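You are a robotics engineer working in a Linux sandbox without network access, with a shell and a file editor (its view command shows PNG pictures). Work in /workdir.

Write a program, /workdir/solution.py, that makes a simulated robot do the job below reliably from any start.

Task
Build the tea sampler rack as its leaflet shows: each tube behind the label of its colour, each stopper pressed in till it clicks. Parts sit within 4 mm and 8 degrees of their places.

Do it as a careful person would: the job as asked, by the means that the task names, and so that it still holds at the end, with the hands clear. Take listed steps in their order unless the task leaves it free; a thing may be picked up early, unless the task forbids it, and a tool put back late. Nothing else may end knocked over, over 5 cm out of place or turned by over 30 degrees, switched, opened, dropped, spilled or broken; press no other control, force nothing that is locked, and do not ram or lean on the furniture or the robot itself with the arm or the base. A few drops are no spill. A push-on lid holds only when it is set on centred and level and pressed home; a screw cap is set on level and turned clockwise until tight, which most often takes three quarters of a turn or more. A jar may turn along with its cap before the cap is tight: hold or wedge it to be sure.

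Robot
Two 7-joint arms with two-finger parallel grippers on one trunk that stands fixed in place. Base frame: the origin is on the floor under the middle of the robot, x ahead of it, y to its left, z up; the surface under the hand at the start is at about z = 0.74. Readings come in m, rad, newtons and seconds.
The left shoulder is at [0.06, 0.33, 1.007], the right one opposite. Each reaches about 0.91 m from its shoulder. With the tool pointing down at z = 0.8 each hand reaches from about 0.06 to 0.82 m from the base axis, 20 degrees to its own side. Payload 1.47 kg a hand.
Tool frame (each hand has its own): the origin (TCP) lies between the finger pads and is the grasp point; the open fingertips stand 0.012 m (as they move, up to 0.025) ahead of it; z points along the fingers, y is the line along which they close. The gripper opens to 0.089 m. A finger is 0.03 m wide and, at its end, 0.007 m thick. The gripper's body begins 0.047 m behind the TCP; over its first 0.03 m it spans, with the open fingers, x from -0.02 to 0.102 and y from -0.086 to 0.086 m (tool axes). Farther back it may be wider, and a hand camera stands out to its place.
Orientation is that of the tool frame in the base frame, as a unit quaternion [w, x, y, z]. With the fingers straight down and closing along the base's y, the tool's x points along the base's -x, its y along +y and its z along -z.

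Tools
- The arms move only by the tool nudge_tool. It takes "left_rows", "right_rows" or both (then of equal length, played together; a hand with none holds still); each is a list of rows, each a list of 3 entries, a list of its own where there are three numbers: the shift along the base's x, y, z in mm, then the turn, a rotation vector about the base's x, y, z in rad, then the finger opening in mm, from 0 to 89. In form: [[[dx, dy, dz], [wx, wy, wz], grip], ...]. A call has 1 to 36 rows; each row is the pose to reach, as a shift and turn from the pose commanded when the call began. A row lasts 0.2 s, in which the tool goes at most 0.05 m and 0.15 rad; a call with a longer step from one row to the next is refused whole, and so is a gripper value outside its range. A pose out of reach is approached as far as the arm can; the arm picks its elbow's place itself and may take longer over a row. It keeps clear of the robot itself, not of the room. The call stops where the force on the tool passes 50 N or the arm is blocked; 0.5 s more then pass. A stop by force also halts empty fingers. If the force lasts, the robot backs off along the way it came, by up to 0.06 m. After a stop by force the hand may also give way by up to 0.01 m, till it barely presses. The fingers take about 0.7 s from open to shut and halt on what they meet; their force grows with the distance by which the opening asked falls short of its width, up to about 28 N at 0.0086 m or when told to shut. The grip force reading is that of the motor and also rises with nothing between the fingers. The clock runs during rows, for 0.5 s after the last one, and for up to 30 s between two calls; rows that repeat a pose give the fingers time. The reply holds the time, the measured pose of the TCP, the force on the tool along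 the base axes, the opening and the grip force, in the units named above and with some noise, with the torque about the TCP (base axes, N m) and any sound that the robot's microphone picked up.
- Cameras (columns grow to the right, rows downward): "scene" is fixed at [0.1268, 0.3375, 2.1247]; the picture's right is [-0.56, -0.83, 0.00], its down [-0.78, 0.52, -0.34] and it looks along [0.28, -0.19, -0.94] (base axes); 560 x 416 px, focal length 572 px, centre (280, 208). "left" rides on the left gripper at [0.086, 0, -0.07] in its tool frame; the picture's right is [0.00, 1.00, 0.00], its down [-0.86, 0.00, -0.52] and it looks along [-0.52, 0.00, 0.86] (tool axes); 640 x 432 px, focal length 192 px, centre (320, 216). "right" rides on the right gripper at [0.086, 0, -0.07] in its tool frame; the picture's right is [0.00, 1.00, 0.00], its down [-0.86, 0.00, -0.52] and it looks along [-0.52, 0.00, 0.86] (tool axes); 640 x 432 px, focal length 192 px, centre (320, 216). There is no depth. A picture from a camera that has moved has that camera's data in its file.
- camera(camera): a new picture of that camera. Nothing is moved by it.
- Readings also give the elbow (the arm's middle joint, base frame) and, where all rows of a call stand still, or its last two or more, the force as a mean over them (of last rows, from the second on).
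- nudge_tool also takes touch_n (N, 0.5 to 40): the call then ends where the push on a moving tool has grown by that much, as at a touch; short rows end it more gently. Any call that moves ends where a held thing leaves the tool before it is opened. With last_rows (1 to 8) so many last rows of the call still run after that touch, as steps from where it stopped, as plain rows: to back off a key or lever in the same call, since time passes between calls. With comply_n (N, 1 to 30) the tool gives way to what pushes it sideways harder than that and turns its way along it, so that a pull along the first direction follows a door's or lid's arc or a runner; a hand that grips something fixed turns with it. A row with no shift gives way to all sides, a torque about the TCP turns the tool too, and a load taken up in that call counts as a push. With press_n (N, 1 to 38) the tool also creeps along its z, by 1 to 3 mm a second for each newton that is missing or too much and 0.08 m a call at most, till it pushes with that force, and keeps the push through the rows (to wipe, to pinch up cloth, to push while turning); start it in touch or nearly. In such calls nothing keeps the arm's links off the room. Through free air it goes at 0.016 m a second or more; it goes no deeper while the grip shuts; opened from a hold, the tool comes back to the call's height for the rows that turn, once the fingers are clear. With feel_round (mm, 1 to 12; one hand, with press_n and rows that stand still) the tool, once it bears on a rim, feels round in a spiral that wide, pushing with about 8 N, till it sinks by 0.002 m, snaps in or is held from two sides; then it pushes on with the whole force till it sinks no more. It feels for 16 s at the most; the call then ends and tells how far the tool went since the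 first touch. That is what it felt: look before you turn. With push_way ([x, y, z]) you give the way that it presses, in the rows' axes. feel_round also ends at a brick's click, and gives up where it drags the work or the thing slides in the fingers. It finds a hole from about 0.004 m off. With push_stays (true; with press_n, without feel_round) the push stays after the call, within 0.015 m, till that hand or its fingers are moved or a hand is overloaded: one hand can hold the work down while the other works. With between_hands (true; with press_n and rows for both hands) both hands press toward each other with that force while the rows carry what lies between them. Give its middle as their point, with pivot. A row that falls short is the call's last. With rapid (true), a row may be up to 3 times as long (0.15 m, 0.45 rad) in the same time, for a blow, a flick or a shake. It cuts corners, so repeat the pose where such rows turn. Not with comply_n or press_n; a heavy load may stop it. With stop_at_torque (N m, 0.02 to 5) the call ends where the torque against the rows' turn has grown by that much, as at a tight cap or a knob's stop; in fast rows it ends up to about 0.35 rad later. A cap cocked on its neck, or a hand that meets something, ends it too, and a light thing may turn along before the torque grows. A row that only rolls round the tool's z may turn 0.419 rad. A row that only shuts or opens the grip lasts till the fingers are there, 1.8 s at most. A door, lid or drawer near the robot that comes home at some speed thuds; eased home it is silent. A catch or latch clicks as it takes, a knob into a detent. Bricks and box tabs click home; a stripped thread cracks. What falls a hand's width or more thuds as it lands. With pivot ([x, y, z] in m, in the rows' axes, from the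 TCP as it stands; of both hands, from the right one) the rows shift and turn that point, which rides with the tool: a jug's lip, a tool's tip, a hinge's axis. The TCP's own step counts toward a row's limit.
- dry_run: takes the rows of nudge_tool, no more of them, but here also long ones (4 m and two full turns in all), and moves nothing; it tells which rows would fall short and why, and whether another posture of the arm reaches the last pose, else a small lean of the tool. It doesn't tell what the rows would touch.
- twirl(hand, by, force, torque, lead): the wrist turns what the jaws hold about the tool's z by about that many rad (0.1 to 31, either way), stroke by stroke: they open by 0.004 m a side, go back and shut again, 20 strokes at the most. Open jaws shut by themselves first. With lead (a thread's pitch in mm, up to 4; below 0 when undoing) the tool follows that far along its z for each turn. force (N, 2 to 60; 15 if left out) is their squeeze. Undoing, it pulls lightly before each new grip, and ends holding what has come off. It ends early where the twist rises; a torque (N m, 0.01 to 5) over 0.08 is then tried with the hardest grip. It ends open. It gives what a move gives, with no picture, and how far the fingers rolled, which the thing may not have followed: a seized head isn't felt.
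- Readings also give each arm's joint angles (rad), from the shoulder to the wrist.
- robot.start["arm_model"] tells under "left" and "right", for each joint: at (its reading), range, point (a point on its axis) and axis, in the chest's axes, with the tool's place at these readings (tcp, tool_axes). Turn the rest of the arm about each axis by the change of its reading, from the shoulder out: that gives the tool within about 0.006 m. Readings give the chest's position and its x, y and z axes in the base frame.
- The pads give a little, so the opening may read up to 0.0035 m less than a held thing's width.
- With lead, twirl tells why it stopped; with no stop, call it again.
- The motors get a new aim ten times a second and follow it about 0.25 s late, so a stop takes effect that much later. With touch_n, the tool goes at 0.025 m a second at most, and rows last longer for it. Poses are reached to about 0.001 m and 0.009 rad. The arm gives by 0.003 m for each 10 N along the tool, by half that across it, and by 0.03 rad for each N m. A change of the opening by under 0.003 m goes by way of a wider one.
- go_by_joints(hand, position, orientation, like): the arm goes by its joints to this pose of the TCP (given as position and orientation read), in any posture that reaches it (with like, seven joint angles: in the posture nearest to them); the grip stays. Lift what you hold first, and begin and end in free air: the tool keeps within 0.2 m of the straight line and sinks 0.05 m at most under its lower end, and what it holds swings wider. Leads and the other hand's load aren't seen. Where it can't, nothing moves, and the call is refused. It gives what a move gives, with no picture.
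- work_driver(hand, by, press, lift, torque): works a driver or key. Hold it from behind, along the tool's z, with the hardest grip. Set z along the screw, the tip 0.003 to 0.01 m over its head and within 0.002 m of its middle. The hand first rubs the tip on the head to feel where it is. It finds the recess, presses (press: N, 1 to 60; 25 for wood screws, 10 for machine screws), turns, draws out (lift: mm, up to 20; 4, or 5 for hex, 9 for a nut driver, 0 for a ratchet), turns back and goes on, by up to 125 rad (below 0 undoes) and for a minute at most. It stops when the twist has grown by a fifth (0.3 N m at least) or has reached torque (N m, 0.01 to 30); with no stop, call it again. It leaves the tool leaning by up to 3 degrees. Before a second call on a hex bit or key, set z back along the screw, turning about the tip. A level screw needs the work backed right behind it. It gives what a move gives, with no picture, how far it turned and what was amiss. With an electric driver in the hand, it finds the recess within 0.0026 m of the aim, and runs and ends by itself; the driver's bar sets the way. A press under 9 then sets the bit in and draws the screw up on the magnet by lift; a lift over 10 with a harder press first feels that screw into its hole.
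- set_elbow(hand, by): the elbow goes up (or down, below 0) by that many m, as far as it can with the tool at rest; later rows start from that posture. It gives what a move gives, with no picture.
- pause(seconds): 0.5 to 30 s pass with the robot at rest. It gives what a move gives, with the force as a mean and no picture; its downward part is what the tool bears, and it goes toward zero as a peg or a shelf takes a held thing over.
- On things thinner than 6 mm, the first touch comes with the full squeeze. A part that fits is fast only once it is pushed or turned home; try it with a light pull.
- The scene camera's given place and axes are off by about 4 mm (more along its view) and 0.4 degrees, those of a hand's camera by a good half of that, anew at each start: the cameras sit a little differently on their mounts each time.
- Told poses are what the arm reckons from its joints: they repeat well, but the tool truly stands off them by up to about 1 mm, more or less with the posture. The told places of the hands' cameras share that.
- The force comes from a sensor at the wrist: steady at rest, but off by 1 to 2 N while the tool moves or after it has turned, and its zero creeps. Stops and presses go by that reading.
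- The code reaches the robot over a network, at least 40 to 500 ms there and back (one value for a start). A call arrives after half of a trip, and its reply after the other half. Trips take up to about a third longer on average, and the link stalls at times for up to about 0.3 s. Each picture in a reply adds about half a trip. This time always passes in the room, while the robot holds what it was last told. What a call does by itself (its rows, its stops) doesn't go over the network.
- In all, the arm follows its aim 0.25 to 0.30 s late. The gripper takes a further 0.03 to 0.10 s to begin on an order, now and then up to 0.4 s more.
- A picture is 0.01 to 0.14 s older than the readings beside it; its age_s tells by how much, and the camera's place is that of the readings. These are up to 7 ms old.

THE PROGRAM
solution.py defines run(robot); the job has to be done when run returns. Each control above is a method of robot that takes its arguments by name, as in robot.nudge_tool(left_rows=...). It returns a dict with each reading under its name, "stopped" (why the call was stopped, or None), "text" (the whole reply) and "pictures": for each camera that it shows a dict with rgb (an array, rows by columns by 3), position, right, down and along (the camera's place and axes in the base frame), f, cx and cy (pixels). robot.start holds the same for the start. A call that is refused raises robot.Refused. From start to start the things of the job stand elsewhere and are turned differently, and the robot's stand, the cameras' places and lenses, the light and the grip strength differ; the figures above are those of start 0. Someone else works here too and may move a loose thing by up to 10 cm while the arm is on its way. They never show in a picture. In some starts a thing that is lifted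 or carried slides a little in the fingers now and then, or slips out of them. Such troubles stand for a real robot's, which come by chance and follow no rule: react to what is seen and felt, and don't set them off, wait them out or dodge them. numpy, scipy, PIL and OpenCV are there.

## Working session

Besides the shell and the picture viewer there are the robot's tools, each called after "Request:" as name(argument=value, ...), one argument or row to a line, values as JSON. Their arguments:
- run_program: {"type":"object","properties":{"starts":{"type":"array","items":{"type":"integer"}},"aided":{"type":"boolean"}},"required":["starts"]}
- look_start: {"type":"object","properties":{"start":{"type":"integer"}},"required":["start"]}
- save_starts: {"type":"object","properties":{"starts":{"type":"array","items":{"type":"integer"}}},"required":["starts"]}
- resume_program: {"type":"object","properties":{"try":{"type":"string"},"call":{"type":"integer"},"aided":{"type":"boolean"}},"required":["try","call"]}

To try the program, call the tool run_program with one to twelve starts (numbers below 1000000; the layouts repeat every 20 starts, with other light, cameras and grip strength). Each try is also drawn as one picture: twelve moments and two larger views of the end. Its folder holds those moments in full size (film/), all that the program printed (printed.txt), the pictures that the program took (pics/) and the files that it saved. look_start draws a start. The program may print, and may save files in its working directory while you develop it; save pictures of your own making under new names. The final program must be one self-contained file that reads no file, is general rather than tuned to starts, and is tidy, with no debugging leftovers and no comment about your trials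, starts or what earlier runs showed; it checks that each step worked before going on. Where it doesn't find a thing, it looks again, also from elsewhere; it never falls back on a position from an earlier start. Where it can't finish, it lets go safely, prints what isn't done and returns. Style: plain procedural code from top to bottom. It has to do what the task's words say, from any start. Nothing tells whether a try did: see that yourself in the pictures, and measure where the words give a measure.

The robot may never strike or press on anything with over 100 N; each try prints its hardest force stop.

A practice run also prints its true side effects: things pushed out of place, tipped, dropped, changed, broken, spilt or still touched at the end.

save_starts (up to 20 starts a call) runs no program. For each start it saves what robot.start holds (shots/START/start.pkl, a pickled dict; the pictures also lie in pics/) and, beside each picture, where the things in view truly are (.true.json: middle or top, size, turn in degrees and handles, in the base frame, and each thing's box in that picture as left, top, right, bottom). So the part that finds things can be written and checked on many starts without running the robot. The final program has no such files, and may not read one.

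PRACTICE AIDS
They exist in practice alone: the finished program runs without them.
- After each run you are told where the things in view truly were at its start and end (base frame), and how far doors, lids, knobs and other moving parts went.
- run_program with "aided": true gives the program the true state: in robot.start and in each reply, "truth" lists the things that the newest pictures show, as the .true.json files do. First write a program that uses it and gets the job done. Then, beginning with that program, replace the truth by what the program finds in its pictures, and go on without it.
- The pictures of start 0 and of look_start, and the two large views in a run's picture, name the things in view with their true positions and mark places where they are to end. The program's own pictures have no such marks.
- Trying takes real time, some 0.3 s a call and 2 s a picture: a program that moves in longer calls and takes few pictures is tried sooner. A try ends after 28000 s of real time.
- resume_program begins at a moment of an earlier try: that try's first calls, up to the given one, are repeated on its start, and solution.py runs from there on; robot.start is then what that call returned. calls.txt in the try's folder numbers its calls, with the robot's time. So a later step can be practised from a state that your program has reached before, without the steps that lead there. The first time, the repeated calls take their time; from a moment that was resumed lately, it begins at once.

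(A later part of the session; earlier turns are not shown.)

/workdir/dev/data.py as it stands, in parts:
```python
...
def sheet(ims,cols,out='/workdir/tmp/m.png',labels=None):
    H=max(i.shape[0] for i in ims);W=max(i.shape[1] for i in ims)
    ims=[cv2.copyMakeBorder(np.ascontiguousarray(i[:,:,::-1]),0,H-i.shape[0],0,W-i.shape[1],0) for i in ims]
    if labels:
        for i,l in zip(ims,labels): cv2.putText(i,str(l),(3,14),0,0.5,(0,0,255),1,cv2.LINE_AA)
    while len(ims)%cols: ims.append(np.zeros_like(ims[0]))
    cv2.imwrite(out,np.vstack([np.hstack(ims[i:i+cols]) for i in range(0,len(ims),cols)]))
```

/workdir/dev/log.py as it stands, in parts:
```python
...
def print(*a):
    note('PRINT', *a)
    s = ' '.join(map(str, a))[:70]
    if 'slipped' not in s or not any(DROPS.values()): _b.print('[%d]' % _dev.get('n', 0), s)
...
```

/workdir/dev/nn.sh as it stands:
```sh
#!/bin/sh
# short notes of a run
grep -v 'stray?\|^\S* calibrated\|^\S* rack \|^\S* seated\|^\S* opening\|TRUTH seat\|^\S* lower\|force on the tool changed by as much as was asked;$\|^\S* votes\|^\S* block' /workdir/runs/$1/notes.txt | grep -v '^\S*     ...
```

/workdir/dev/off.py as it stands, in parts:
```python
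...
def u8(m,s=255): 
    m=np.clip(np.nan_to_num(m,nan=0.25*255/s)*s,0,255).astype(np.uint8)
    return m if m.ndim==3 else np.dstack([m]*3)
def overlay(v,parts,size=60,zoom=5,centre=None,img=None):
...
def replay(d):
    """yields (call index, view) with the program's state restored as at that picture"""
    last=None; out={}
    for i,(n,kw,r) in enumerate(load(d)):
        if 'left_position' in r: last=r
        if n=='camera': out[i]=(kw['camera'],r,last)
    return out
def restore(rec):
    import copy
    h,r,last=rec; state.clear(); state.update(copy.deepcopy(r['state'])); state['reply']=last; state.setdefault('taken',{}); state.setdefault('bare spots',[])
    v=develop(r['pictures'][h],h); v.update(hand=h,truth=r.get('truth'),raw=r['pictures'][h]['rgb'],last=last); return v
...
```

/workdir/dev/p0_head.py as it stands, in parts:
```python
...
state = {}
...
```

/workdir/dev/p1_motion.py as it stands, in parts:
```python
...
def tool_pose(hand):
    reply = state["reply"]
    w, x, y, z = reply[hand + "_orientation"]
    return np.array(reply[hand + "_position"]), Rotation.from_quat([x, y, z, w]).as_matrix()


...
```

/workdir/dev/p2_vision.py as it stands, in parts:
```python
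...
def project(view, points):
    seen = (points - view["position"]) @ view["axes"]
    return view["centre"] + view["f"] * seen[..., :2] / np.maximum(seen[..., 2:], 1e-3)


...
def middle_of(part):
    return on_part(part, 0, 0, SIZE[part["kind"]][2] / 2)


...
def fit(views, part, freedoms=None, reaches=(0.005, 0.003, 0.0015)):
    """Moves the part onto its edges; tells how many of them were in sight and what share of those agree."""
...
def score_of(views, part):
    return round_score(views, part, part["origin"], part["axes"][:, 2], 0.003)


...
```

```bash
cd /workdir/dev; sed -n 331,650p p4_task.py
```

```text
    return best_pose(hand, choices, SIZE[kind][1] + 0.014, all_but(None), DEPTH[kind] + 0.04)


def listen(hand, reply):
    state["clicked"] |= "snap" in str(reply.get("heard"))
    if opening(hand) < SIZE[state["held"]["kind"]][1] - 0.012:
        check_move(hand, reply)


def lower(robot, origin, yaw, force):
    """Lowers the held part toward this place till it meets something; tells how far above it stopped."""
    hand = state["held"]["hand"]
    point, yaw, lean = holding_pose(origin, yaw)
    sag = placed(state["held"]["origin"], aimed_pose(hand)) - held_parts(hand)[0]["origin"]
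    reply = travel(robot, hand, [(point + sag * [0.5, 0.5, 0], yaw, lean)], 0.0025, touch_n=force)
    listen(hand, reply)
    note("lower", np.round(1000 * (held_parts(hand)[0]["origin"] - origin), 1), "sag", np.round(1000 * sag[:2], 1), reply[hand + "_force"], bool(reply["stopped"]), reply.get("heard"))  #D
    return held_parts(hand)[0]["origin"][2] - origin[2]


def feel_in(robot, hand):
    """Leans the held part on the rim that stopped it and, only if it does bear there, feels round for the hole."""
    unloaded = state["reply"][hand + "_force"][2]
    reply = send(robot, hand, [aimed_pose(hand, -depth) for depth in (0.001, 0.002, 0.0025, 0.0025)])
    listen(hand, reply)
    note("lean", reply[hand + "_force"], reply[hand + "_position"])  #D
    if reply[hand + "_force"][2] - unloaded > 3 and not state["clicked"]:
        reply = send(robot, hand, [aimed_pose(hand)] * 3, press_n=10, feel_round=3, push_way=[0, 0, -1])
        listen(hand, reply)
        note("feel", str(reply["stopped"])[30:80], reply.get("heard"), [v for k, v in reply.items() if "first touch" in k])  #D


def let_go(robot):
    hand, kind = state["held"]["hand"], state["held"]["kind"]
    state["held"] = None
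    set_grip(robot, hand, SIZE[kind][1] + 0.014)
    travel(robot, hand, [aimed_pose(hand, hover_height(kind))], 0.02)
    if np.linalg.norm(tool_pose(hand)[0] - aimed_pose(hand)[0]) > 0.002:  # pressing shifts the commanded pose
        state["aim"][hand]["point"] = tool_pose(hand)[0]


def push_home(robot, slot, yaw):
    """Pushes the held part down into its seat, a stopper till it clicks, lets go and checks how it sits."""
    hand, kind = state["held"]["hand"], state["held"]["kind"]
    seat = seat_of(kind, slot)
    goal = seat["origin"] - 0.002 * UP
    state["clicked"] = False
    for force in (7, 9, 11) if kind == "stopper" else (4, 4, 4):
        short = lower(robot, goal, yaw, force) - 0.002
        if short > 0.003 and not state["clicked"]:
            feel_in(robot, hand)
            origin = held_parts(hand)[0]["origin"]
            short, goal = origin[2] - seat["origin"][2], at_height(origin, goal[2])
        if state["clicked"] or (short < 0.003 and kind != "stopper"):
            break
    home = state["clicked"] or short < 0.003
    if home or (kind == "stopper" and short < DEPTH[kind] - 0.002):  # pulled back, it would lift its tube
        let_go(robot)
    if not home:
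        raise Trouble(f"the {kind} does not go in")
    view = look(robot, hand)
    truth_note(hand, seat)  #D
    if not sits_in_place([view], kind, slot):
        raise Trouble(f"the {kind} does not sit in its place")
    state["built"].append((kind, slot))


def fit_in(robot, slot):
    """Carries the held part over its seat, aims it by a look at the rack from there, and pushes it home."""
    hand, kind = state["held"]["hand"], state["held"]["kind"]
    (_, yaw, _), cost = plan_place(hand, seat_of(kind, slot))
    for _ in range(4):
        aimed = seat_of(kind, slot)
        origin = aimed["origin"] + (DEPTH[kind] + 0.015) * UP
        if kind == "rail":  # it would hide the foot
            aside = 0.07 * aimed["axes"][:, 1]
            origin = at_height(origin - np.sign(aside[0]) * aside, CRUISE)
        point, yaw, lean = holding_pose(origin, yaw)
        go_over(robot, hand, within_reach(hand, point, 0.004), yaw, lean)
        view = look(robot, hand)
        truth_note(hand)  #D
        if not fit_rack([without(view, held_parts(hand))], state["foot"]):
            raise Trouble("the rack is not where it was")
        seat = seat_of(kind, slot)
        yaw += wrap(yaw_of(seat) - yaw_of(aimed))
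        if np.linalg.norm(seat["origin"] - aimed["origin"]) < 0.005:
            break
    if kind == "rail":
        go_over(robot, hand, *holding_pose(seat["origin"] + (DEPTH[kind] + 0.015) * UP, yaw))
    note("place", kind, hand, "turn %.2f cost %.2f" % (wrist_turn(hand, seat["origin"], yaw), cost), state["reply"][hand + "_joint angles"])  #D
    lower(robot, seat["origin"] + (DEPTH[kind] + 0.004) * UP, yaw, 4)
    push_home(robot, slot, yaw)


def plan_set_down(takers):
    """A free place amid those where parts have stood, which one of these hands reaches, and the yaw to set the held part there."""
    held = state["held"]
    hand, kind = held["hand"], held["kind"]
    stood = np.array(state["table spots"])
    spots = np.concatenate([(stood[:, None] + share * (stood - stood[:, None])).reshape(-1, 3) for share in (0.25, 0.5)])
    spots = 0.02 * np.unique(np.round(spots / 0.02), axis=0) * [1, 1, 0] + TABLE * UP
    body = placed(corners(held), holding_pose(np.zeros(3), 0.0))
    lift = -body[:, 2].min() * UP
    choices = []
    for yaw in np.arange(12) * np.pi / 6:
        points = spots[:, None] + placed(corners(held), holding_pose(lift, yaw))
        room = np.min([distance_to(other, points) for other in all_but(None)] + [distance_to_leaflet(points)], axis=(0, 2))
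        for spot, gap in zip(spots, room):
            spare = max(spare_reach(taker, spot + 0.2 * UP) for taker in takers)
            cost = 40 * max(0, 0.07 - gap) + 100 * max(0, 0.03 - spare) + 2 * np.linalg.norm(spot - tool_pose(hand)[0])
            point, _, lean = holding_pose(spot + lift, yaw)
            choices += [((point, y, lean), cost + 0.1 * abs(y - aimed_pose(hand)[1])) for y in yaw + 2 * np.pi * np.arange(-2, 2) if gap > 0.01]
    pose, cost = best_pose(hand, choices, jaw_gap(kind), all_but(None), hover_height(kind))
    note("set down", kind, np.round(pose[0], 3), "turn %.2f lean %.2f cost %.2f" % (wrist_turn(hand, pose[0], pose[1]), pose[2], cost))  #D
    return placed(held["origin"], pose), pose[1]


def set_down(robot, takers):
    """Puts the held part on the table, upright if it can be turned so, and returns it as a loose part."""
    hand = state["held"]["hand"]
    origin, yaw = plan_set_down(takers)
    point, yaw, lean = holding_pose(origin + 0.025 * UP, yaw)
    if abs(lean - aimed_pose(hand)[2]) > 0.4:
        over = (point, yaw, min(lean, aimed_pose(hand)[2], key=abs))
        go_over(robot, hand, at_height(point, clear_heights(hand, [over])[0]), *over[1:])
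    go_over(robot, hand, point, yaw, lean)
    if lower(robot, origin - 0.008 * UP, yaw, 3) > 0.025 or "blocked" in str(state["reply"]["stopped"]):
        check_move(hand, state["reply"])
    part = {key: held_parts(hand)[0][key] for key in ("kind", "origin", "axes", "colour")}
    state["loose"].append(part)
    let_go(robot)
    unbend_wrist(robot, hand)
    if abs(aimed_pose(hand)[2]) > 0.4:
        upright = (aimed_pose(hand)[0], yaw, 0.0)
        go_over(robot, hand, at_height(upright[0], clear_heights(hand, [upright])[0]), yaw)
    return part


def stand_on_table(part):
    part.update(make_part(part["kind"], at_height(part["origin"], TABLE), yaw_of(part)))
    part.pop("stray", None)


# ---------------------------------------------------------------- the job

def inspect(robot, part):
    """Finds how a stray lies from three close views."""
    point = at_height(middle_of(part), CRUISE + 0.025)
    hand = nearer_hand(point)
    park(robot, OTHER[hand])
    state["aim"][hand]["grip"] = 0.06
    turns = sorted((0.5, 1.7, 2.9), reverse=bool(wrist_turn(hand, point, aimed_pose(hand)[1]) > 1.7))
    views = [look_from(robot, hand, point, turn) for turn in turns]
    truth_note(hand, None, True)  #D
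    found = find_stray(views, part, (point - 0.08, point + 0.08), 0.4)
    if found is None:
        state["bare spots"].append(middle_of(part))
        raise Trouble(f"there is no {part['kind']} where one seemed to be")
    part.update(found)
    if part["kind"] in ROUND:
        if abs(part["axes"][2, 2]) < 0.09:
            part.update(make_part(part["kind"], at_height(part["origin"], middle_of(part)[2]), yaw_of(part), np.pi / 2))
        height = over_ground(underside(part["kind"], part["origin"], part["axes"][:, 2]), all_but(part)).min()
    else:
        height = over_ground(corners(part), all_but(part)).min()
    if height < 0.006:
        part["origin"] = part["origin"] - height * UP


def brush_clear(robot, part):
    """Rolls a stray that is hemmed in toward free room, under the tips of the shut fingers."""
    others, body = all_but(part), corners(part)

    def hemmed_in(shift):
        gaps = [distance_to(other, body + shift).min() for other in others] + [distance_to_leaflet(body + shift).min()]
        inward = np.linalg.norm(middle_of(part) + shift - np.mean(state["table spots"], axis=0))
        return np.exp(-np.array(gaps) / 0.02).sum() + 2 * inward

    way = min((heading(angle) for angle in np.arange(24) * np.pi / 12), key=lambda way: hemmed_in(0.005 * way) + hemmed_in(0.02 * way))
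    low, high, radius, _ = ROUND.get(part["kind"], [(0.0, 0.01, 0.005, None)])[0]
    choices = []
    for yaw, lean, share in product(yaws_along(0.0, np.pi / 12), (0.0, -0.4, 0.4), (0.5, 0.15, 0.85)):
        axes = tool_axes(yaw, lean)
        point = on_part(part, 0, 0, low + share * (high - low)) - (radius + fingertip(0.0)) * axes[:, 2]
        choices.append(((point, yaw, lean), 4 * abs(lean) + abs(share - 0.5) + 2 * abs(way @ axes[:, 1])))
    plans = {hand: best_pose(hand, choices, 0.0, others, 0.04) for hand in SIDE}
    hand = min(SIDE, key=lambda h: plans[h][1])
    (point, yaw, lean), cost = plans[hand]
    note("brush", hand, np.round(way, 2), np.round(point, 3), "yaw %.2f lean %.2f cost %.2f" % (yaw, lean, cost))  #D
    if cost > 10:
        raise Trouble(f"no hand gets at the {part['kind']}")
    park(robot, OTHER[hand])
    state["aim"][hand]["grip"] = 0.0
    go_over(robot, hand, point + 0.025 * UP, yaw, lean)
    if travel(robot, hand, [(point - 0.005 * UP, yaw, lean)], 0.0025, touch_n=3)["stopped"]:
        point = aimed_pose(hand, -0.001)[0]
        stroke = min(0.014 / max(abs(way @ tool_axes(yaw)[:, 1]), 0.1), 0.03) * way
        travel(robot, hand, [(point, yaw, lean)], 0.002)
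        follow(robot, hand, [(point + share * stroke + max(share - 1, 0) * 0.015 * UP, yaw, lean) for share in (0.2, 0.45, 0.7, 1, 1.3, 1.6)])
    travel(robot, hand, [aimed_pose(hand, 0.04)], 0.015)
    part["origin"] = part["origin"] + 0.02 * way


def retrieve(robot, part):
    """Takes a part that is not as it should be one step toward standing on the table or sitting in the rack."""
    inspect(robot, part)
    kind, upright = part["kind"], part["axes"][2, 2]
    for slot in [slot for step_kind, slot in steps_left() if step_kind == kind]:
        seat = seat_of(kind, slot)
        miss = part["origin"] - seat["origin"]
        if kind == "stopper" and upright > 0.9 and np.hypot(*miss[:2]) < 0.007 and abs(miss[2]) < DEPTH[kind] + 0.004:
            part.update(seat, origin=at_height(seat["origin"], middle_of(part)[2] - SIZE[kind][2] / 2))
            del part["stray"]
            hand = min(SIDE, key=lambda h: plan_grasp(h, part)[1])
            take_hold(robot, hand, part)
            return push_home(robot, slot, aimed_pose(hand)[1])
        if alike(part, seat) and upright > 0.99 and np.linalg.norm(miss) < 0.006 and (kind != "rail" or steps_left()[0] == RAIL_STEP):
            state["loose"] = [other for other in state["loose"] if other is not part]
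            return state["built"].append((kind, slot))
    if upright > (0.999 if kind == "rail" else 0.97) and middle_of(part)[2] < TABLE + SIZE[kind][2] / 2 + 0.004:
        part["origin"] = middle_of(part)
        return stand_on_table(part)
    costs = {hand: plan_grasp(hand, part)[1] for hand in SIDE}
    if min(costs.values()) > 10:
        return brush_clear(robot, part)
    pick_up(robot, min(SIDE, key=costs.get), part)
    set_down(robot, SIDE)["stray"] = True


def build_in(robot, kind, slot):
    """Fetches a part with a hand that reaches its seat, passing it across the table if need be, and fits it in."""
    seat = seat_of(kind, slot)
    parts = [part for part in state["loose"] if alike(part, seat)]
    if not parts:
        raise Trouble(f"no loose {kind} is to be seen")
    placing = {hand: plan_place(hand, seat)[1] + 0.3 * (hand != state["last hand"]) for hand in SIDE}
    choices = [(plan_grasp(hand, part)[1] + min(placing[hand], 5 + placing[OTHER[hand]]), hand, part) for hand in SIDE for part in parts]
    _, hand, part = min(choices, key=lambda choice: choice[0])
    pick_up(robot, hand, part)
    if placing[hand] > 5 + placing[OTHER[hand]]:
        hand = OTHER[hand]
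        part = set_down(robot, [hand])
        stand_on_table(part)
        pick_up(robot, hand, part)
    state["last hand"] = hand
    fit_in(robot, slot)


def back_off(robot):
    """After a mishap: frees empty fingers, and rises straight up."""
    for hand in SIDE:
        if not held_parts(hand) and opening(hand) < 0.035:
            set_grip(robot, hand, opening(hand) + 0.014)
        point, yaw, lean = aimed_pose(hand)
        height = clear_heights(hand, [aimed_pose(hand)])[0]
        if height > point[2]:
            travel(robot, hand, [(at_height(point, height), yaw, lean)], 0.015)
        unbend_wrist(robot, hand)


def next_move(robot):
    """Does the one thing that is due now."""
    strays = [part for part in state["loose"] if "stray" in part]
    if state["held"]:
        set_down(robot, SIDE)["stray"] = True
    elif not state["surveyed"]:
        survey(robot)
        for hand in sorted(set(SIDE) - state["calibrated"]):
            calibrate_on_foot(robot, hand)
        state["surveyed"] = True
    elif strays:
        retrieve(robot, strays[0])
    else:
        note("==", *steps_left()[0], "t=%.0f" % state["reply"]["t"])  #D
        build_in(robot, *steps_left()[0])
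        if not steps_left():
            check_rack(robot)


def attempt(robot, move):
    """Makes a move, after backing off from a mishap in the one before; tells whether all went well."""
    try:
        if state["mishap"]:
            state.update(mishap=False, surveyed=False)
            back_off(robot)
        move(robot)
    except (Trouble, robot.Refused) as trouble:
        print(f"Trouble: {trouble}.")
        state["mishap"] = True
    return not state["mishap"]


def clear_hands(robot):
    if state["held"]:
        set_down(robot, SIDE)
    for hand in SIDE:
        park(robot, hand)


def run(robot):
    state.update({"reply": robot.start, "aim": {hand: {"grip": robot.start[hand + "_opening"]} for hand in SIDE},
                  "correction": {hand: np.zeros(6) for hand in SIDE}, "calibrated": set(), "white": {}, "overviews": 0,
                  "surveyed": False, "mishap": False, "foot": None, "labels": None, "back": 0.55, "table spots": [],
                  "bare spots": [], "first views": [], "built": [], "loose": [], "taken": {}, "held": None,
                  "awkward": [], "last hand": None, "clicked": False})
    for hand in SIDE:
        aim_at_reading(hand)
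    most_built, moves_in_vain = 0, 0
    while steps_left() and moves_in_vain < 24:
        if dev_stop(): break  #D
        attempt(robot, next_move)
        if _dev.pop("dropped", 0): moves_in_vain = 0  #D
        moves_in_vain = 0 if len(state["built"]) > most_built else moves_in_vain + 1
        most_built = max(most_built, len(state["built"]))
    for _ in range(5):
        if attempt(robot, clear_hands):
            break
    print("Not done: " + ", ".join(kind for kind, _ in steps_left()) if steps_left() else "The rack is built.")
```

```bash
cd /workdir/dev; ls ../runs | tail -12; grep -n -B14 -A3 'not between' ../runs/014_start8/notes.txt | cut -c1-200 | head -90
```

```text
012_start2
012_start3
012_start8
013_start0
013_start13
013_start18
013_start2
013_start8
014_start16
014_start3
014_start8
014_start9
115-[145] TRUTH held tube [-1.3  0.1  0.1] tilt 0 thought 0
116-[145] rack rail [ 0.1 -0. ] -0.01 deg agree 0.89 of 19
117-[145] place tube left turn 2.26 cost 1.52 [0.82, 0.602, 0.173, 1.285, -0.103, 1.264, -0.822]
118-[146] lower [-0.4 -0.5 -0.2] sag [-0.2  0.6] [0.3, 0.0, -0.5] False None
119-[147]    t=293.7 heard=None stopped=stopped in row 30 (left hand): the force on the tool changed by as much as was a
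120-[147] lower [-0.4 -0.1 14.2] sag [0.3 0.8] [-0.5, 0.3, 0.8] True None
121-[148] lean [-0.4, 0.2, -0.5] [0.4343, -0.1812, 0.8635]
122-[149] lower [-0.1  0.5  2. ] sag [0.5 0.8] [-0.7, 0.3, 2.8] False None
123-[152] TRUTH seat tube [ 0.3  0.7 -0.5] tilt 0 thought 0
124-[152] seated tube blue vote 0.61
125-[152] == stopper (-0.084, 0.0) t=299
126-[156] stopper  [-3.3  0.5] agree 0.97 of 59 score 0.76
127-[156] pick stopper right turn 2.68 lean 0.00 cost 0.08 [-0.066, -0.068, -0.138, 2.621, -0.005, 0.588, -0.459]
128-[158] stopper  [-0.1 -0.3] agree 0.86 of 57 score 0.23
129:[158] PRINT Trouble: the stopper is not between the fingers.
130-[168] rack rail [ 0.4 -0.4] 0.18 deg agree 0.61 of 180
131-[175] rack rail [-1.5  0.6] -0.87 deg agree 0.73 of 187
132-[175] seated tube blue vote 0.45
133-[175] seated tube yellow vote 0.85
134-[175] seated tube green vote 0.73
135-[175] seated tube cream vote 0.95
136-[175] seated tube red vote 0.72
137-[175] survey ['red', 'cream', 'green', 'yellow', 'blue'] [('bloc', '', [0.389, 0.201], 0.0, ''), ('stop', '', [0.29, -0.342], 0.98, ''), ('stop', '', [0.359, -0.379], 0.9, ''), ('stop', '', [0.412
138-[175] == stopper (-0.084, 0.0) t=348
139-[178] stopper  [0.4 2.2] agree 0.95 of 61 score 0.81
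140-[178] pick stopper right turn 2.68 lean 0.00 cost 0.08 [0.089, -0.077, -0.302, 2.627, -0.035, 0.593, -0.445]
141-[180] stopper  [-0.8 -0.4] agree 0.91 of 57 score 0.21
142:[180] PRINT Trouble: the stopper is not between the fingers.
143-[190] rack rail [-0.6 -0. ] 0.30 deg agree 0.68 of 182
144-[197] rack rail [ 1.9 -0.3] 0.32 deg agree 0.82 of 170
145-[197] seated tube blue vote 0.53
146-[197] seated tube yellow vote 0.89
147-[197] seated tube green vote 0.75
148-[197] seated tube cream vote 0.96
149-[197] seated tube red vote 0.73
150-[197] survey ['red', 'cream', 'green', 'yellow', 'blue'] [('bloc', '', [0.389, 0.201], 0.0, ''), ('stop', '', [0.29, -0.34], 0.95, ''), ('stop', '', [0.405, -0.284], 0.93, ''), ('stop', '', [0.516
151-[197] == stopper (-0.084, 0.0) t=393
152-[200] stopper  [-0.1 -0.3] agree 0.92 of 61 score 0.80
153-[200] pick stopper right turn 2.68 lean 0.00 cost 0.08 [0.278, -0.087, -0.487, 2.632, -0.068, 0.588, -0.415]
154-[202] stopper  [-0.3  0.1] agree 0.93 of 57 score 0.20
155:[202] PRINT Trouble: the stopper is not between the fingers.
156-[212] rack rail [-0.2  0. ] 0.28 deg agree 0.62 of 205
157-[219] rack rail [-0.   0.1] -0.41 deg agree 0.79 of 188
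158-[219] seated tube blue vote 0.52
159-[219] seated tube yellow vote 0.91
160-[219] seated tube green vote 0.77
161-[219] seated tube cream vote 0.96
162-[219] seated tube red vote 0.69
163-[219] survey ['red', 'cream', 'green', 'yellow', 'blue'] [('bloc', '', [0.388, 0.201], 0.0, ''), ('stop', '', [0.291, -0.341], 0.99, ''), ('stop', '', [0.36, -0.378], 0.96, ''), ('stop', '', [0.40
164-[219] == stopper (-0.084, 0.0) t=437
165-[222] stopper  [-0.5  0.4] agree 0.97 of 61 score 0.83
166-[222] pick stopper right turn 2.68 lean 0.00 cost 0.08 [0.415, -0.093, -0.627, 2.627, -0.096, 0.593, -0.393]
167-[225] stopper  [-0.5 -0.2] agree 0.89 of 57 score 0.23
168:[225] PRINT Trouble: the stopper is not between the fingers.
169-[236] rack rail [ 0.4 -0.2] 0.42 deg agree 0.64 of 173
170-[243] rack rail [-0.9  0.2] -0.63 deg agree 0.75 of 190
171-[243] seated tube blue vote 0.47
172-[243] seated tube yellow vote 0.89
173-[243] seated tube green vote 0.75
174-[243] seated tube cream vote 0.96
175-[243] seated tube red vote 0.70
176-[243] survey ['red', 'cream', 'green', 'yellow', 'blue'] [('bloc', '', [0.389, 0.201], 0.0, ''), ('stop', '', [0.29, -0.341], 0.95, ''), ('stop', '', [0.359, -0.378], 0.89, ''), ('stop', '', [0.41
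177-[243] == stopper (-0.084, 0.0) t=485
178-[246] stopper  [-0.5  0.4] agree 0.93 of 61 score 0.83
179-[246] pick stopper right turn 2.68 lean 0.00 cost 0.08 [0.148, -0.08, -0.358, 2.628, -0.038, 0.59, -0.443]
180-[248] stopper  [-0.3 -0.3] agree 0.88 of 57 score 0.21
181:[248] PRINT Trouble: the stopper is not between the fingers.
182-[258] rack rail [-1.1  0.1] 0.07 deg agree 0.62 of 188
183-[265] rack rail [ 1.7 -0.2] 0.25 deg agree 0.83 of 173
184-[265] seated tube blue vote 0.51
185-[265] seated tube yellow vote 0.90
186-[265] seated tube green vote 0.77
187-[265] seated tube cream vote 0.96
188-[265] seated tube red vote 0.72
189-[265] survey ['red', 'cream', 'green', 'yellow', 'blue'] [('bloc', '', [0.388, 0.201], 0.0, ''), ('stop', '', [0.29, -0.341], 0.93, ''), ('stop', '', [0.405, -0.284], 0.92, ''), ('stop', '', [0.51
190-[265] == stopper (-0.084, 0.0) t=530
191-[268] stopper  [ 0. -0.] agree 0.93 of 61 score 0.81
192-[268] pick stopper right turn 2.68 lean 0.00 cost 0.08 [0.344, -0.087, -0.557, 2.63, -0.075, 0.59, -0.41]
193-[270] stopper  [-0.6  0. ] agree 0.89 of 57 score 0.23
194:[270] PRINT Trouble: the stopper is not between the fingers.
195-[280] rack rail [0.1 0.2] 0.31 deg agree 0.64 of 199
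196-[287] rack rail [-0.3 -0.2] -0.42 deg agree 0.75 of 186
197-[287] seated tube blue vote 0.48
198-[287] seated tube yellow vote 0.90
199-[287] seated tube green vote 0.77
200-[287] seated tube cream vote 0.96
201-[287] seated tube red vote 0.71
202-[287] survey ['red', 'cream', 'green', 'yellow', 'blue'] [('bloc', '', [0.388, 0.201], 0.0, ''), ('stop', '', [0.291, -0.341], 1.0, ''), ('stop', '', [0.404, -0.286], 0.95, ''), ('stop', '', [0.35
203-[287] == stopper (-0.084, 0.0) t=574
204-[290] stopper  [-1.  -0.3] agree 0.95 of 61 score 0.80
```

```bash
cd /workdir/dev; cat off.py; cat show.py; cat calls.py
```

```text
import sys, numpy as np, cv2, pickle
from data import *
src=''.join(open('/workdir/dev/'+f).read() for f in ('p0_head.py','p1_motion.py','p2_vision.py','p3_plan.py','p4_task.py'))
exec(compile(src,'sol','exec'),globals())
RUNS=['005_start%d'%i for i in (7,11,18,5,19,8)]
def reset():
    state.clear(); state.update(correction={h:np.zeros(6) for h in SIDE},white={})
def views(d):
    reset(); out=[]
    for i,h,pic,last,truth in shots(d):
        state['reply']=last
        v=develop(pic,h); v['hand']=h; v['truth']=truth; v['raw']=pic['rgb']; v['last']=last; out.append(v)
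    return out
def u8(m,s=255): 
    m=np.clip(np.nan_to_num(m,nan=0.25*255/s)*s,0,255).astype(np.uint8)
    return m if m.ndim==3 else np.dstack([m]*3)
def overlay(v,parts,size=60,zoom=5,centre=None,img=None):
    c=project(v,on_part(parts[0],0,0,SIZE[parts[0]['kind']][2]/2)) if centre is None else np.array(centre)
    M=np.array([[zoom,0,zoom*(size/2-c[0])],[0,zoom,zoom*(size/2-c[1])]],float)
    im=cv2.warpAffine(np.clip(v['raw']*1.4,0,255).astype(np.uint8) if img is None else img,M,(size*zoom,size*zoom),flags=cv2.INTER_CUBIC)
    for p in parts:
        P,N=outline(v,p)
        for q in project(v,P[~np.isnan(N[:,0])]): cv2.circle(im,tuple(np.round(M@[*q,1]).astype(int)),1,(0,255,0),-1)
        if 1:
            for q in find_edges(v,p,0.0015)[1]: cv2.circle(im,tuple(np.round(M@[*q,1]).astype(int)),1,(0,0,255),-1)
    return im
def tp(t,kind):
    c=np.array(t['centre']); return make_part(kind,[c[0],c[1],t['foot_top_z'][0]],np.radians(t['yaw']))
def calibrated(d):
    vs=views(d); foot=fit(vs[:2],scan_for_slab(vs[:2],'foot')[0])
    for h,ix in (('left',[0,2,3,4]),('right',[1,10,11,12])):
        calibrate(h,[vs[i] for i in ix],foot)
    for v in vs: place_camera(v,state['correction'][v['hand']])
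    return vs
def replay(d):
    """yields (call index, view) with the program's state restored as at that picture"""
    last=None; out={}
    for i,(n,kw,r) in enumerate(load(d)):
        if 'left_position' in r: last=r
        if n=='camera': out[i]=(kw['camera'],r,last)
    return out
def restore(rec):
    import copy
    h,r,last=rec; state.clear(); state.update(copy.deepcopy(r['state'])); state['reply']=last; state.setdefault('taken',{}); state.setdefault('bare spots',[])
    v=develop(r['pictures'][h],h); v.update(hand=h,truth=r.get('truth'),raw=r['pictures'][h]['rgb'],last=last); return v
def note(*a): print(*a)
_dev={}
from off import *
ims=[];lab=[]
for a in sys.argv[1:]:
    d,ix=a.split(':'); R=replay(d)
    for i in ix.split(','):
        i=max(k for k in R if k<=int(i)); ims.append(np.clip(R[i][1]['pictures'][R[i][0]]['rgb']*1.15,0,255).astype(np.uint8)[:370]); lab.append(f'{d}:{i}')
sheet(ims,2,labels=lab)
import sys
from data import *
d,a,b=sys.argv[1],int(sys.argv[2]),int(sys.argv[3])
L=load(d)
for i in range(a,min(b+1,len(L))):
    n,kw,r=L[i]
    if n=='camera': print(i,'camera',kw['camera']); continue
    h=kw.get('hand') or ('left' if 'left_rows' in kw else 'right'); rows=kw.get(h+'_rows',[])
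    print(i,n,h,len(rows),[np.round(x,2).tolist() for x in rows[-1]] if rows else '',{k:v for k,v in kw.items() if 'rows' not in k and k!='hand'},'->',r.get(h+'_position'),r.get(h+'_force'),r.get(h+'_opening'),r.get(h+'_joint angles') if len(sys.argv)>4 else '',[(k[:50],str(v)[:70]) for k,v in r.items() if not k.startswith(('left_','right_','chest')) and k not in('text','pictures','truth','stopped')])
```

```bash
cd /workdir/dev; cat > t25.py <<'E'
from off import *
d=sys.argv[1]; R=replay(d); ims=[]
for i in map(int,sys.argv[2].split(',')):
    v=restore(R[i]); P=tool_pose(v['hand'])[0]
    part=min([p for p in state['loose'] if p['kind']==sys.argv[3]],key=lambda p:np.linalg.norm(p['origin'][:2]-P[:2]))
    f=fit([v],part); print(i,f['agree'],score_of([v],f),state['white'])
    for ch in (None,'walnut','beech','mask'):
        ims.append(overlay(v,[f],size=110,zoom=3,img=None if ch is None else u8(v[ch])))
    c=project(v,middle_of(f)+[0,0,0.011]).astype(int); r,g,b=v['rgb'][c[1]-3:c[1]+4,c[0]-3:c[0]+4].reshape(-1,3).mean(0); print(r,g,b,'hue',(g-b)/(r-b),'warmth',(r-b)/(r+b+.1))
sheet(ims,4)
E
python3 t25.py 014_start8 156,158 stopper; cat data.py
```

```text
156 0.9661016949152542 0.7619787757006549 {'left': array([0.9084656, 1.       , 1.0089151], dtype=float32), 'right': array([0.9438423 , 1.        , 0.97785723], dtype=float32)}
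1.0498844 0.82541615 0.7712093 hue 0.19451627 warmth 0.14506066
158 0.8596491228070176 0.2314386395385503 {'left': array([0.9084656, 1.       , 1.0089151], dtype=float32), 'right': array([0.9438423 , 1.        , 0.97785723], dtype=float32)}
1.0319995 0.89074445 0.88083977 hue 0.06552462 warmth 0.07509776
import pickle, cv2, numpy as np, glob
def load(d):
    out=[]
    with open(f'/workdir/runs/{d}/log.pkl','rb') as f:
        while True:
            try: n,kw,r=pickle.load(f)
            except Exception: break
            for c,p in r['pictures'].items(): p['rgb']=cv2.imdecode(p['rgb'],cv2.IMREAD_UNCHANGED)
            out.append((n,kw,r))
    return out
def shots(d):
    """(index, hand, picture, last move reply, truth)"""
    res=[];last=None
    for i,(n,kw,r) in enumerate(load(d)):
        if 'left_position' in r: last=r
        if n=='camera': res.append((i,kw['camera'],r['pictures'][kw['camera']],last,r.get('truth')))
    return res
def sheet(ims,cols,out='/workdir/tmp/m.png',labels=None):
    H=max(i.shape[0] for i in ims);W=max(i.shape[1] for i in ims)
    ims=[cv2.copyMakeBorder(np.ascontiguousarray(i[:,:,::-1]),0,H-i.shape[0],0,W-i.shape[1],0) for i in ims]
    if labels:
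        for i,l in zip(ims,labels): cv2.putText(i,str(l),(3,14),0,0.5,(0,0,255),1,cv2.LINE_AA)
    while len(ims)%cols: ims.append(np.zeros_like(ims[0]))
    cv2.imwrite(out,np.vstack([np.hstack(ims[i:i+cols]) for i in range(0,len(ims),cols)]))
```

View /workdir/tmp/m.png

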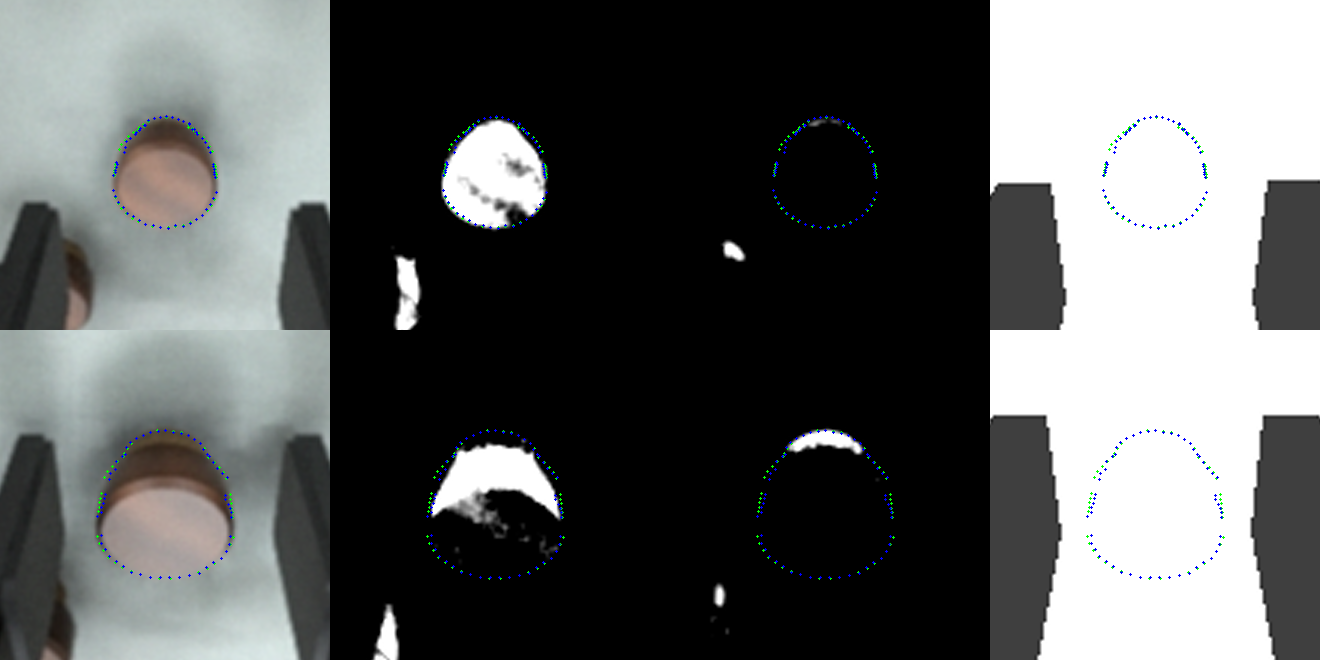

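```bash
cd /workdir/dev; sed -n '/^\[4[0-9]\] ==/,$p' ../runs/014_start3/notes.txt | cut -c1-230 | head -75
```

```text
[40] == post (0.1185, 0.0) t=77
[43] post  [ 2.5 -1. ] agree 1.00 of 95 score 1.00
[43] pick post right turn 1.52 lean 0.00 cost 0.18 [0.36, -0.623, 0.124, 2.89, 0.098, 0.873, -1.693]
[45] post  [ 0.4 -0.4] agree 0.93 of 101 score 0.93
[46] opening 0.0156
[50] TRUTH held post [0.5 0.4 0.3] tilt 0 thought 0
[50] rack foot [0.9 1.5] 0.02 deg agree 1.00 of 110
[50] place post right turn 1.49 cost 0.03 [0.442, -0.127, 0.215, 2.601, 0.042, 0.67, -1.676]
[51] lower [-0.1 -0.3 -0.1] sag [0.2 0.3] [-0.2, 0.1, 0.0] False None
[52]    t=98.4 heard=None stopped=stopped in row 4 (right hand): the force on the tool changed by as much as was a
[52] lower [ 0.2  0.1 15.2] sag [0.2 0.5] [-0.2, -0.2, 0.4] True None
[53] lean [-1.2, -1.8, 4.2] [0.3503, -0.1076, 0.8206]
[54] feel  None [[-0.0064, -0.0066, -0.0004]]
[57] TRUTH seat post [-5.2 -6.   0. ] tilt 0 thought 0
[57] seated post [-3.  -2.2 -8.8] score 0.01
[57] PRINT Trouble: the post does not sit in its place.
[75] rack foot [ 0.1 -0.2] 0.01 deg agree 0.95 of 372
[75] seated post [ 1.9  2.1 -3.1] score 0.92
[75] stray? post None [0.185 0.052 0.814] tilt 18 score 0.35 False True
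[75] stray? post None [ 0.182 -0.145  0.828] tilt 171 score 0.38 False True
[75] stray? post None [ 0.727 -0.53   0.765] tilt 66 score 0.37 True True
[75] stray? post None [ 0.345 -0.114  0.788] tilt 3 score 0.97 True True
[75] stray? post None [ 0.345 -0.113  0.788] tilt 3 score 0.97 True True
[75] stray? post None [ 0.345 -0.114  0.776] tilt 178 score 0.97 True True
[75] stray? post None [ 0.6   -0.324  0.876] tilt 67 score 0.91 False True
[75] stray? post None [ 0.608 -0.336  0.87 ] tilt 113 score 0.90 False True
[75] stray? post None [ 0.638 -0.371  0.85 ] tilt 113 score 0.81 False True
[75] survey ['red', 'cream', 'green', 'yellow', 'blue'] [('bloc', '', [0.508, 0.305], 0.0, ''), ('tube', 'red', [0.539, 0.246], 0.76, ''), ('tube', 'cream', [0.482, 0.274], 0.95, ''), ('tube', 'green', [0.536, 0.306], 0.82, ''), (
[81] TRUTH [('ck post', [0.345, -0.114, 0.787], 0)]
[81] stray? post None [ 0.345 -0.113  0.777] tilt 179 score 1.00 True True
[81] stray? post None [ 0.345 -0.113  0.776] tilt 179 score 1.00 True True
[81] stray? post None [ 0.345 -0.114  0.777] tilt 178 score 1.00 True True
[81] stray? post None [ 0.344 -0.114  0.776] tilt 178 score 1.00 True True
[84] stray score 0.64
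[84] pick post right turn 1.30 lean -0.45 cost 6.45 [0.55, -0.216, 0.314, 2.641, -0.574, 0.761, -1.206]
[86] stray score 0.50
[87] opening 0.016
[88] set down post [ 0.32  -0.216  0.749] turn 1.98 lean 1.11 cost 4.11
[92] TRUTH held post [-5.   0.3 -9.2] tilt 89 thought 90
[93]    t=215.8 heard=None stopped=stopped in row 6 (right hand): the force on the tool changed by as much as was a
[93] lower [-0.5  0.2 23.7] sag [ 0.3 -0.5] [0.4, 0.2, 0.7] True None
[102] TRUTH [('ck post', [0.32, -0.207, 0.748], 90)]
[102] stray? post None [ 0.319 -0.207  0.748] tilt 91 score 0.86 True True
[102] stray? post None [ 0.319 -0.208  0.748] tilt 91 score 0.86 True True
[102] stray? post None [ 0.319 -0.208  0.748] tilt 90 score 0.86 True True
[102] stray? post None [ 0.319 -0.208  0.748] tilt 91 score 0.86 True True
[102] stray? post None [ 0.319 -0.208  0.747] tilt 90 score 0.86 True True
[102] stray? post None [ 0.319 -0.207  0.748] tilt 91 score 0.86 True True
[102] stray? post None [ 0.316 -0.177  0.778] tilt 8 score 0.35 True True
[102] stray? post None [ 0.318 -0.206  0.751] tilt 99 score 0.67 True True
[102] stray? post None [ 0.319 -0.207  0.75 ] tilt 99 score 0.72 True True
[106] stray score 0.98
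[106] pick post right turn 5.17 lean -0.45 cost 2.83 [-0.171, -0.499, 0.365, 2.923, 0.908, 0.82, 1.093]
[108] stray score 0.75
[109] opening 0.0156
[110] set down post [ 0.32  -0.223  0.787] turn 1.96 lean 1.12 cost 2.61
[113]    t=270.3 heard=None stopped=stopped in row 15 (right hand): the held thing left the tool; the commanded pose
[113] PRINT Trouble: the post slipped out of the fingers.
[131] rack foot [-0.3  0.4] -0.04 deg agree 1.00 of 345
[131] seated post [ 1.6  1.7 -3. ] score 0.89
[131] stray? post None [ 0.316 -0.178  0.747] tilt 90 score 0.94 True True
[131] stray? post None [ 0.316 -0.178  0.748] tilt 91 score 0.94 True True
[131] stray? post None [ 0.316 -0.178  0.748] tilt 91 score 0.94 True True
[131] stray? post None [ 0.182 -0.219  0.795] tilt 18 score 0.44 False True
[131] stray? post None [ 0.206 -0.146  0.807] tilt 157 score 0.51 False True
[131] stray? post None [ 0.316 -0.178  0.747] tilt 90 score 0.94 True True
[131] stray? post None [ 0.316 -0.177  0.748] tilt 90 score 0.94 True True
[131] survey ['red', 'cream', 'green', 'yellow', 'blue'] [('bloc', '', [0.508, 0.305], 0.0, ''), ('tube', 'red', [0.538, 0.246], 0.79, ''), ('tube', 'cream', [0.481, 0.274], 0.95, ''), ('tube', 'green', [0.536, 0.305], 0.87, ''), 
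[137] TRUTH [('ck post', [0.317, -0.176, 0.748], 90)]
[137] stray? post None [ 0.317 -0.175  0.749] tilt 90 score 0.81 True True
[137] stray? post None [ 0.317 -0.175  0.748] tilt 90 score 0.81 True True
[137] stray? post None [ 0.317 -0.175  0.749] tilt 90 score 0.81 True True
[137] stray? post None [ 0.317 -0.175  0.749] tilt 91 score 0.81 True True
[137] stray? post None [ 0.317 -0.175  0.748] tilt 90 score 0.81 True True
[137] stray? post None [ 0.318 -0.175  0.748] tilt 89 score 0.81 True True
```

```bash
cd /workdir/dev; ./nn.sh 014_start3 150 | sed -n '/^\[137\]/,$p' | head -90
```

```text
[137] TRUTH [('ck post', [0.317, -0.176, 0.748], 90)]
[140] stray score 0.98
[140] pick post right turn 2.13 lean -0.45 cost 2.29
[142] stray score 0.76
[144] set down post [ 0.32  -0.223  0.787] turn 1.96 lean 1.12 cost 2.42
[148] TRUTH held post [-2.1  0.5  0.4] tilt 1 thought 0
[158] TRUTH [('ck post', [0.321, -0.2, 0.779], 0)]
[158] == post (0.1185, 0.0) t=381
[161] post  [ 0.7 -0.2] agree 1.00 of 95 score 0.94
[161] pick post right turn 1.46 lean 0.00 cost 0.12
[163] post  [ 0.  -0.7] agree 0.97 of 101 score 0.96
[168] TRUTH held post [ 0.2  0.8 -0.1] tilt 0 thought 0
[168] place post right turn 1.51 cost 0.01
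[171] lean [-0.7, -3.3, 5.5]
[172]    t=409.4 heard=None stopped=stopped in row 3 (right hand): it sank and bears again, or is held from two side
[172] feel  it sank and bears again, or is held from two side None [[0.0005, -0.0008, -0.013]]
[175] == rail (0.0, 0.0) t=412
[178] rail  [-1.   1.5] agree 1.00 of 238 
[178] pick rail right turn 2.11 lean 0.00 cost 2.75
[180] rail  [-0.  -0.4] agree 0.96 of 200 
[184] TRUTH held rail [-0.6 -0.5 -0.3] tilt 0 thought 0
[185] place rail right turn 2.70 cost 0.28
[190] == tube (-0.084, 0.0) t=440
[195] pick tube left turn 1.78 lean 0.00 cost 0.47
[202] TRUTH held tube [-0.1  0.   0.1] tilt 0 thought 0
[202] place tube left turn 1.86 cost 0.87
[205] lean [0.0, 0.2, -0.6]
[209] == tube (-0.042, 0.0) t=478
[212] pick tube left turn 1.73 lean 0.00 cost 0.22
[216] DEV DROP tube cream row 22 of 24
[217]    t=495.1 heard=None stopped=DEV DROP
[217] PRINT Trouble: the tube slipped out of the fingers.
[233] survey  [('tube', 'cream', [0.639, -0.007], 0.42, 'S')]
[239] TRUTH [('le tube', [0.608, -0.054, 0.755], 90)]
[239] PRINT Trouble: there is no tube where one seemed to be.
[256] survey  [('tube', 'cream', [0.541, 0.277], 0.27, 'S')]
[266] TRUTH [('le tube', [0.608, -0.054, 0.755], 90)]
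[266] PRINT Trouble: there is no tube where one seemed to be.
[282] survey  [('tube', 'cream', [0.421, 0.074], 0.23, 'S')]
[289] TRUTH [('le tube', [0.411, 0.077, 0.805], 0), ('le tube', [0.608, -0.054, 0.755], 90)]
[289] PRINT Trouble: there is no tube where one seemed to be.
[304] survey  [('tube', 'cream', [0.187, 0.003], 0.26, 'S')]
[310] TRUTH [('le tube', [0.608, -0.054, 0.755], 90)]
[310] PRINT Trouble: there is no tube where one seemed to be.
[326] survey  [('tube', 'cream', [0.692, 0.429], 0.33, 'S')]
[334] TRUTH [('le tube', [0.608, -0.054, 0.755], 90)]
[334] PRINT Trouble: there is no tube where one seemed to be.
[350] survey  [('tube', 'cream', [0.561, 0.366], 0.31, 'S')]
[357] TRUTH [('le tube', [0.608, -0.054, 0.755], 90), ('le tube', [0.537, 0.305, 0.803], 0)]
[357] brush left [-0.5   0.87  0.  ] [0.509 0.341 0.867] yaw 2.09 lean 0.00 cost 1.18
[367] TRUTH [('le tube', [0.608, -0.054, 0.755], 90), ('le tube', [0.48, 0.334, 0.803], 0)]
[367] PRINT Trouble: there is no tube where one seemed to be.
[382] survey  [('tube', 'cream', [0.558, 0.365], 0.3, 'S')]
[389] TRUTH [('le tube', [0.608, -0.054, 0.755], 90), ('le tube', [0.537, 0.305, 0.803], 0)]
[389] brush left [ 0.71 -0.71  0.  ] [0.555 0.323 0.853] yaw 5.50 lean 0.00 cost 2.07
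[400] TRUTH [('le tube', [0.608, -0.054, 0.755], 90)]
[400] PRINT Trouble: there is no tube where one seemed to be.
[416] survey 
[416] == tube (-0.042, 0.0) t=1136
[416] PRINT Trouble: no loose tube is to be seen.
[432] survey 
[432] == tube (-0.042, 0.0) t=1196
[432] PRINT Trouble: no loose tube is to be seen.
[448] survey  [('tube', 'cream', [0.391, 0.067], 0.34, 'S')]
[458] TRUTH [('le tube', [0.411, 0.077, 0.805], 0), ('le tube', [0.608, -0.054, 0.755], 90)]
[458] PRINT Trouble: there is no tube where one seemed to be.
[460] PRINT Not done: tube, tube, tube, tube, stopper, stopper, stopper, stopper, stopper
```

```bash
cd /workdir/dev; ./nn.sh 014_start16 150 | sed -n '/== tube/,$p' | grep -v 'TRUTH held\|place \|^\S* stopper  \[' | head -120
```

```text
[69] == tube (-0.084, 0.0) t=154
[74] pick tube left turn 2.04 lean 0.00 cost 0.25
[84] lean [1.7, 1.6, -0.2]
[88] == tube (-0.042, 0.0) t=198
[91] pick tube left turn 2.04 lean 0.00 cost 0.12
[103] == tube (0.0, 0.0) t=235
[106] pick tube left turn 1.92 lean 0.00 cost 0.20
[118] == tube (0.042, 0.0) t=271
[121] pick tube left turn 1.89 lean 0.00 cost 0.07
[133] == tube (0.084, 0.0) t=307
[136] pick tube left turn 1.77 lean 0.00 cost 0.10
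[148] == stopper (-0.084, 0.0) t=342
[152] pick stopper right turn 1.58 lean 0.00 cost 0.02
[160]    t=372.8 heard=snap stopped=None
[163] == stopper (-0.042, 0.0) t=376
[166] pick stopper right turn 1.60 lean 0.00 cost 0.08
[171]    t=398.6 heard=None stopped=stopped in row 22 (right hand): the held thing left the tool; the commanded pose
[171] PRINT Trouble: the stopper slipped out of the fingers.
[188] survey  [('stop', None, [0.365, -0.235], 0.85, 'S')]
[195] TRUTH [('stopper', [0.371, -0.245, 0.753], 68)]
[198] stray score 0.89
[198] pick stopper right turn 1.23 lean 0.30 cost 0.91
[200] stray score 0.51
[202] set down stopper [ 0.438 -0.277  0.772] turn 1.19 lean -0.60 cost 0.21
[216] TRUTH [('stopper', [0.438, -0.276, 0.752], 0)]
[219] stray score 0.43
[219] pick stopper right turn 3.74 lean -0.00 cost 0.41
[221] stray score 0.28
[223] set down stopper [ 0.4   -0.295  0.771] turn 1.67 lean -0.29 cost 0.39
[235] TRUTH [('stopper', [0.399, -0.308, 0.752], 0)]
[238] stray score 0.94
[238] pick stopper right turn 1.04 lean -0.00 cost 0.17
[240] stray score 0.68
[242] set down stopper [ 0.382 -0.304  0.771] turn 1.13 lean 0.28 cost 0.19
[254] TRUTH [('stopper', [0.376, -0.294, 0.752], 0)]
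[257] stray score 0.99
[257] pick stopper right turn 2.72 lean -0.00 cost 0.26
[259] stray score 0.48
[261] set down stopper [ 0.438 -0.283  0.771] turn 2.22 lean 0.27 cost 0.27
[273] TRUTH [('stopper', [0.446, -0.275, 0.752], 0)]
[277] stray score 0.60
[277] pick stopper right turn 3.44 lean -0.00 cost 0.35
[279] stray score 0.57
[281] set down stopper [ 0.4   -0.296  0.772] turn 1.67 lean -0.26 cost 0.36
[293] TRUTH [('stopper', [0.401, -0.307, 0.752], 0)]
[296] stray score 0.91
[296] pick stopper right turn 0.84 lean -0.00 cost 0.27
[298] stray score 0.57
[300] set down stopper [ 0.383 -0.305  0.771] turn 1.13 lean 0.35 cost 0.23
[312] TRUTH [('stopper', [0.373, -0.291, 0.752], 0)]
[312] == stopper (-0.042, 0.0) t=763
[315] pick stopper right turn 1.43 lean 0.00 cost 0.07
[319] DEV DROP stopper None row 7 of 26
[320]    t=788.7 heard=None stopped=DEV DROP
[320] PRINT Trouble: the stopper slipped out of the fingers.
[337] survey  [('stop', None, [0.328, -0.205], 0.9, 'S'), ('stop', None, [0.34, -0.213], 1.0, 'S')]
[345] TRUTH [('stopper', [0.332, -0.201, 0.752], 0), ('stopper', [0.359, -0.226, 0.753], 68)]
[348] stray score 0.33
[348] pick stopper right turn 3.46 lean -0.60 cost 7.63
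[350] stray score 0.00
[350] PRINT Trouble: the stopper is not between the fingers.
[366] survey  [('stop', None, [0.329, -0.206], 0.9, 'S'), ('stop', None, [0.366, -0.232], 0.99, 'S')]
[373] TRUTH [('stopper', [0.332, -0.201, 0.752], 0), ('stopper', [0.359, -0.226, 0.753], 68)]
[376] stray score 0.70
[376] pick stopper right turn 1.24 lean -0.00 cost 0.42
[378] stray score 0.21
[380] set down stopper [ 0.4   -0.146  0.77 ] turn 2.07 lean 0.44 cost 0.46
[394] TRUTH [('stopper', [0.359, -0.226, 0.753], 68)]
[397] stray score 1.00
[397] pick stopper right turn 0.91 lean -0.23 cost 0.86
[400] stray score 0.82
[402] set down stopper [0.475 0.011 0.767] turn 2.78 lean 0.90 cost 1.11
[411] unbent right [0.475 0.011 1.02 ] [0.4748, 0.0115, 1.0207] [0.665, 0.199, 0.026, 1.641, -0.007, 1.297, -0.354] t: 1067.2
left_position:
left_orientation:
left_force:
left_moment: [-0.02, 
[417] TRUTH [('stopper', [0.402, -0.127, 0.752], 0)]
[420] stray score 0.78
[420] pick stopper right turn 1.30 lean 0.15 cost 0.48
[422] stray score 0.61
[424] set down stopper [ 0.4   -0.146  0.77 ] turn 2.07 lean 0.41 cost 0.24
[438] TRUTH [('stopper', [0.479, 0.019, 0.752], 0)]
[445] TRUTH [('stopper', [0.4, -0.133, 0.752], 0)]
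[445] == stopper (-0.042, 0.0) t=1151
[448] stopper search [-0.2 -1. ] agree 0.93 of 61 score 0.34
[448] PRINT Trouble: the stopper is not where it was.
[464] PRINT A stopper is not seen in its place.
[464] PRINT A tube is not seen in its place.
[464] PRINT A tube is not seen in its place.
[464] PRINT A tube is not seen in its place.
[464] PRINT A tube is not seen in its place.
[464] survey  [('tube', 'red', [0.166, -0.121], 0.28, 'S'), ('tube', 'green', [0.169, -0.073], 0.32, 'S')]
[471] TRUTH
[471] PRINT Trouble: there is no tube where one seemed to be.
[486] survey  [('tube', 'red', [0.35, 0.078], 0.87, 'S'), ('tube', 'cream', [0.346, 0.038], 0.64, 'S'), ('tube', 'green', [0.358, 0.164], 0.46, 'S'), 
[492] TRUTH [('ck foot', [0.35, 0.079, 0.751], 0), ('ck rail', [0.35, 0.079, 0.817], 0), ('le tube', [0.35, 0.079, 0.805], 0)]
[492] brush left [0.87 0.5  0.  ] [0.339 0.062 0.909] yaw 0.52 lean 0.00 cost 0.42
[496] PRINT Not done: tube, tube, tube, tube, stopper, stopper, stopper, stopper, stopper
```

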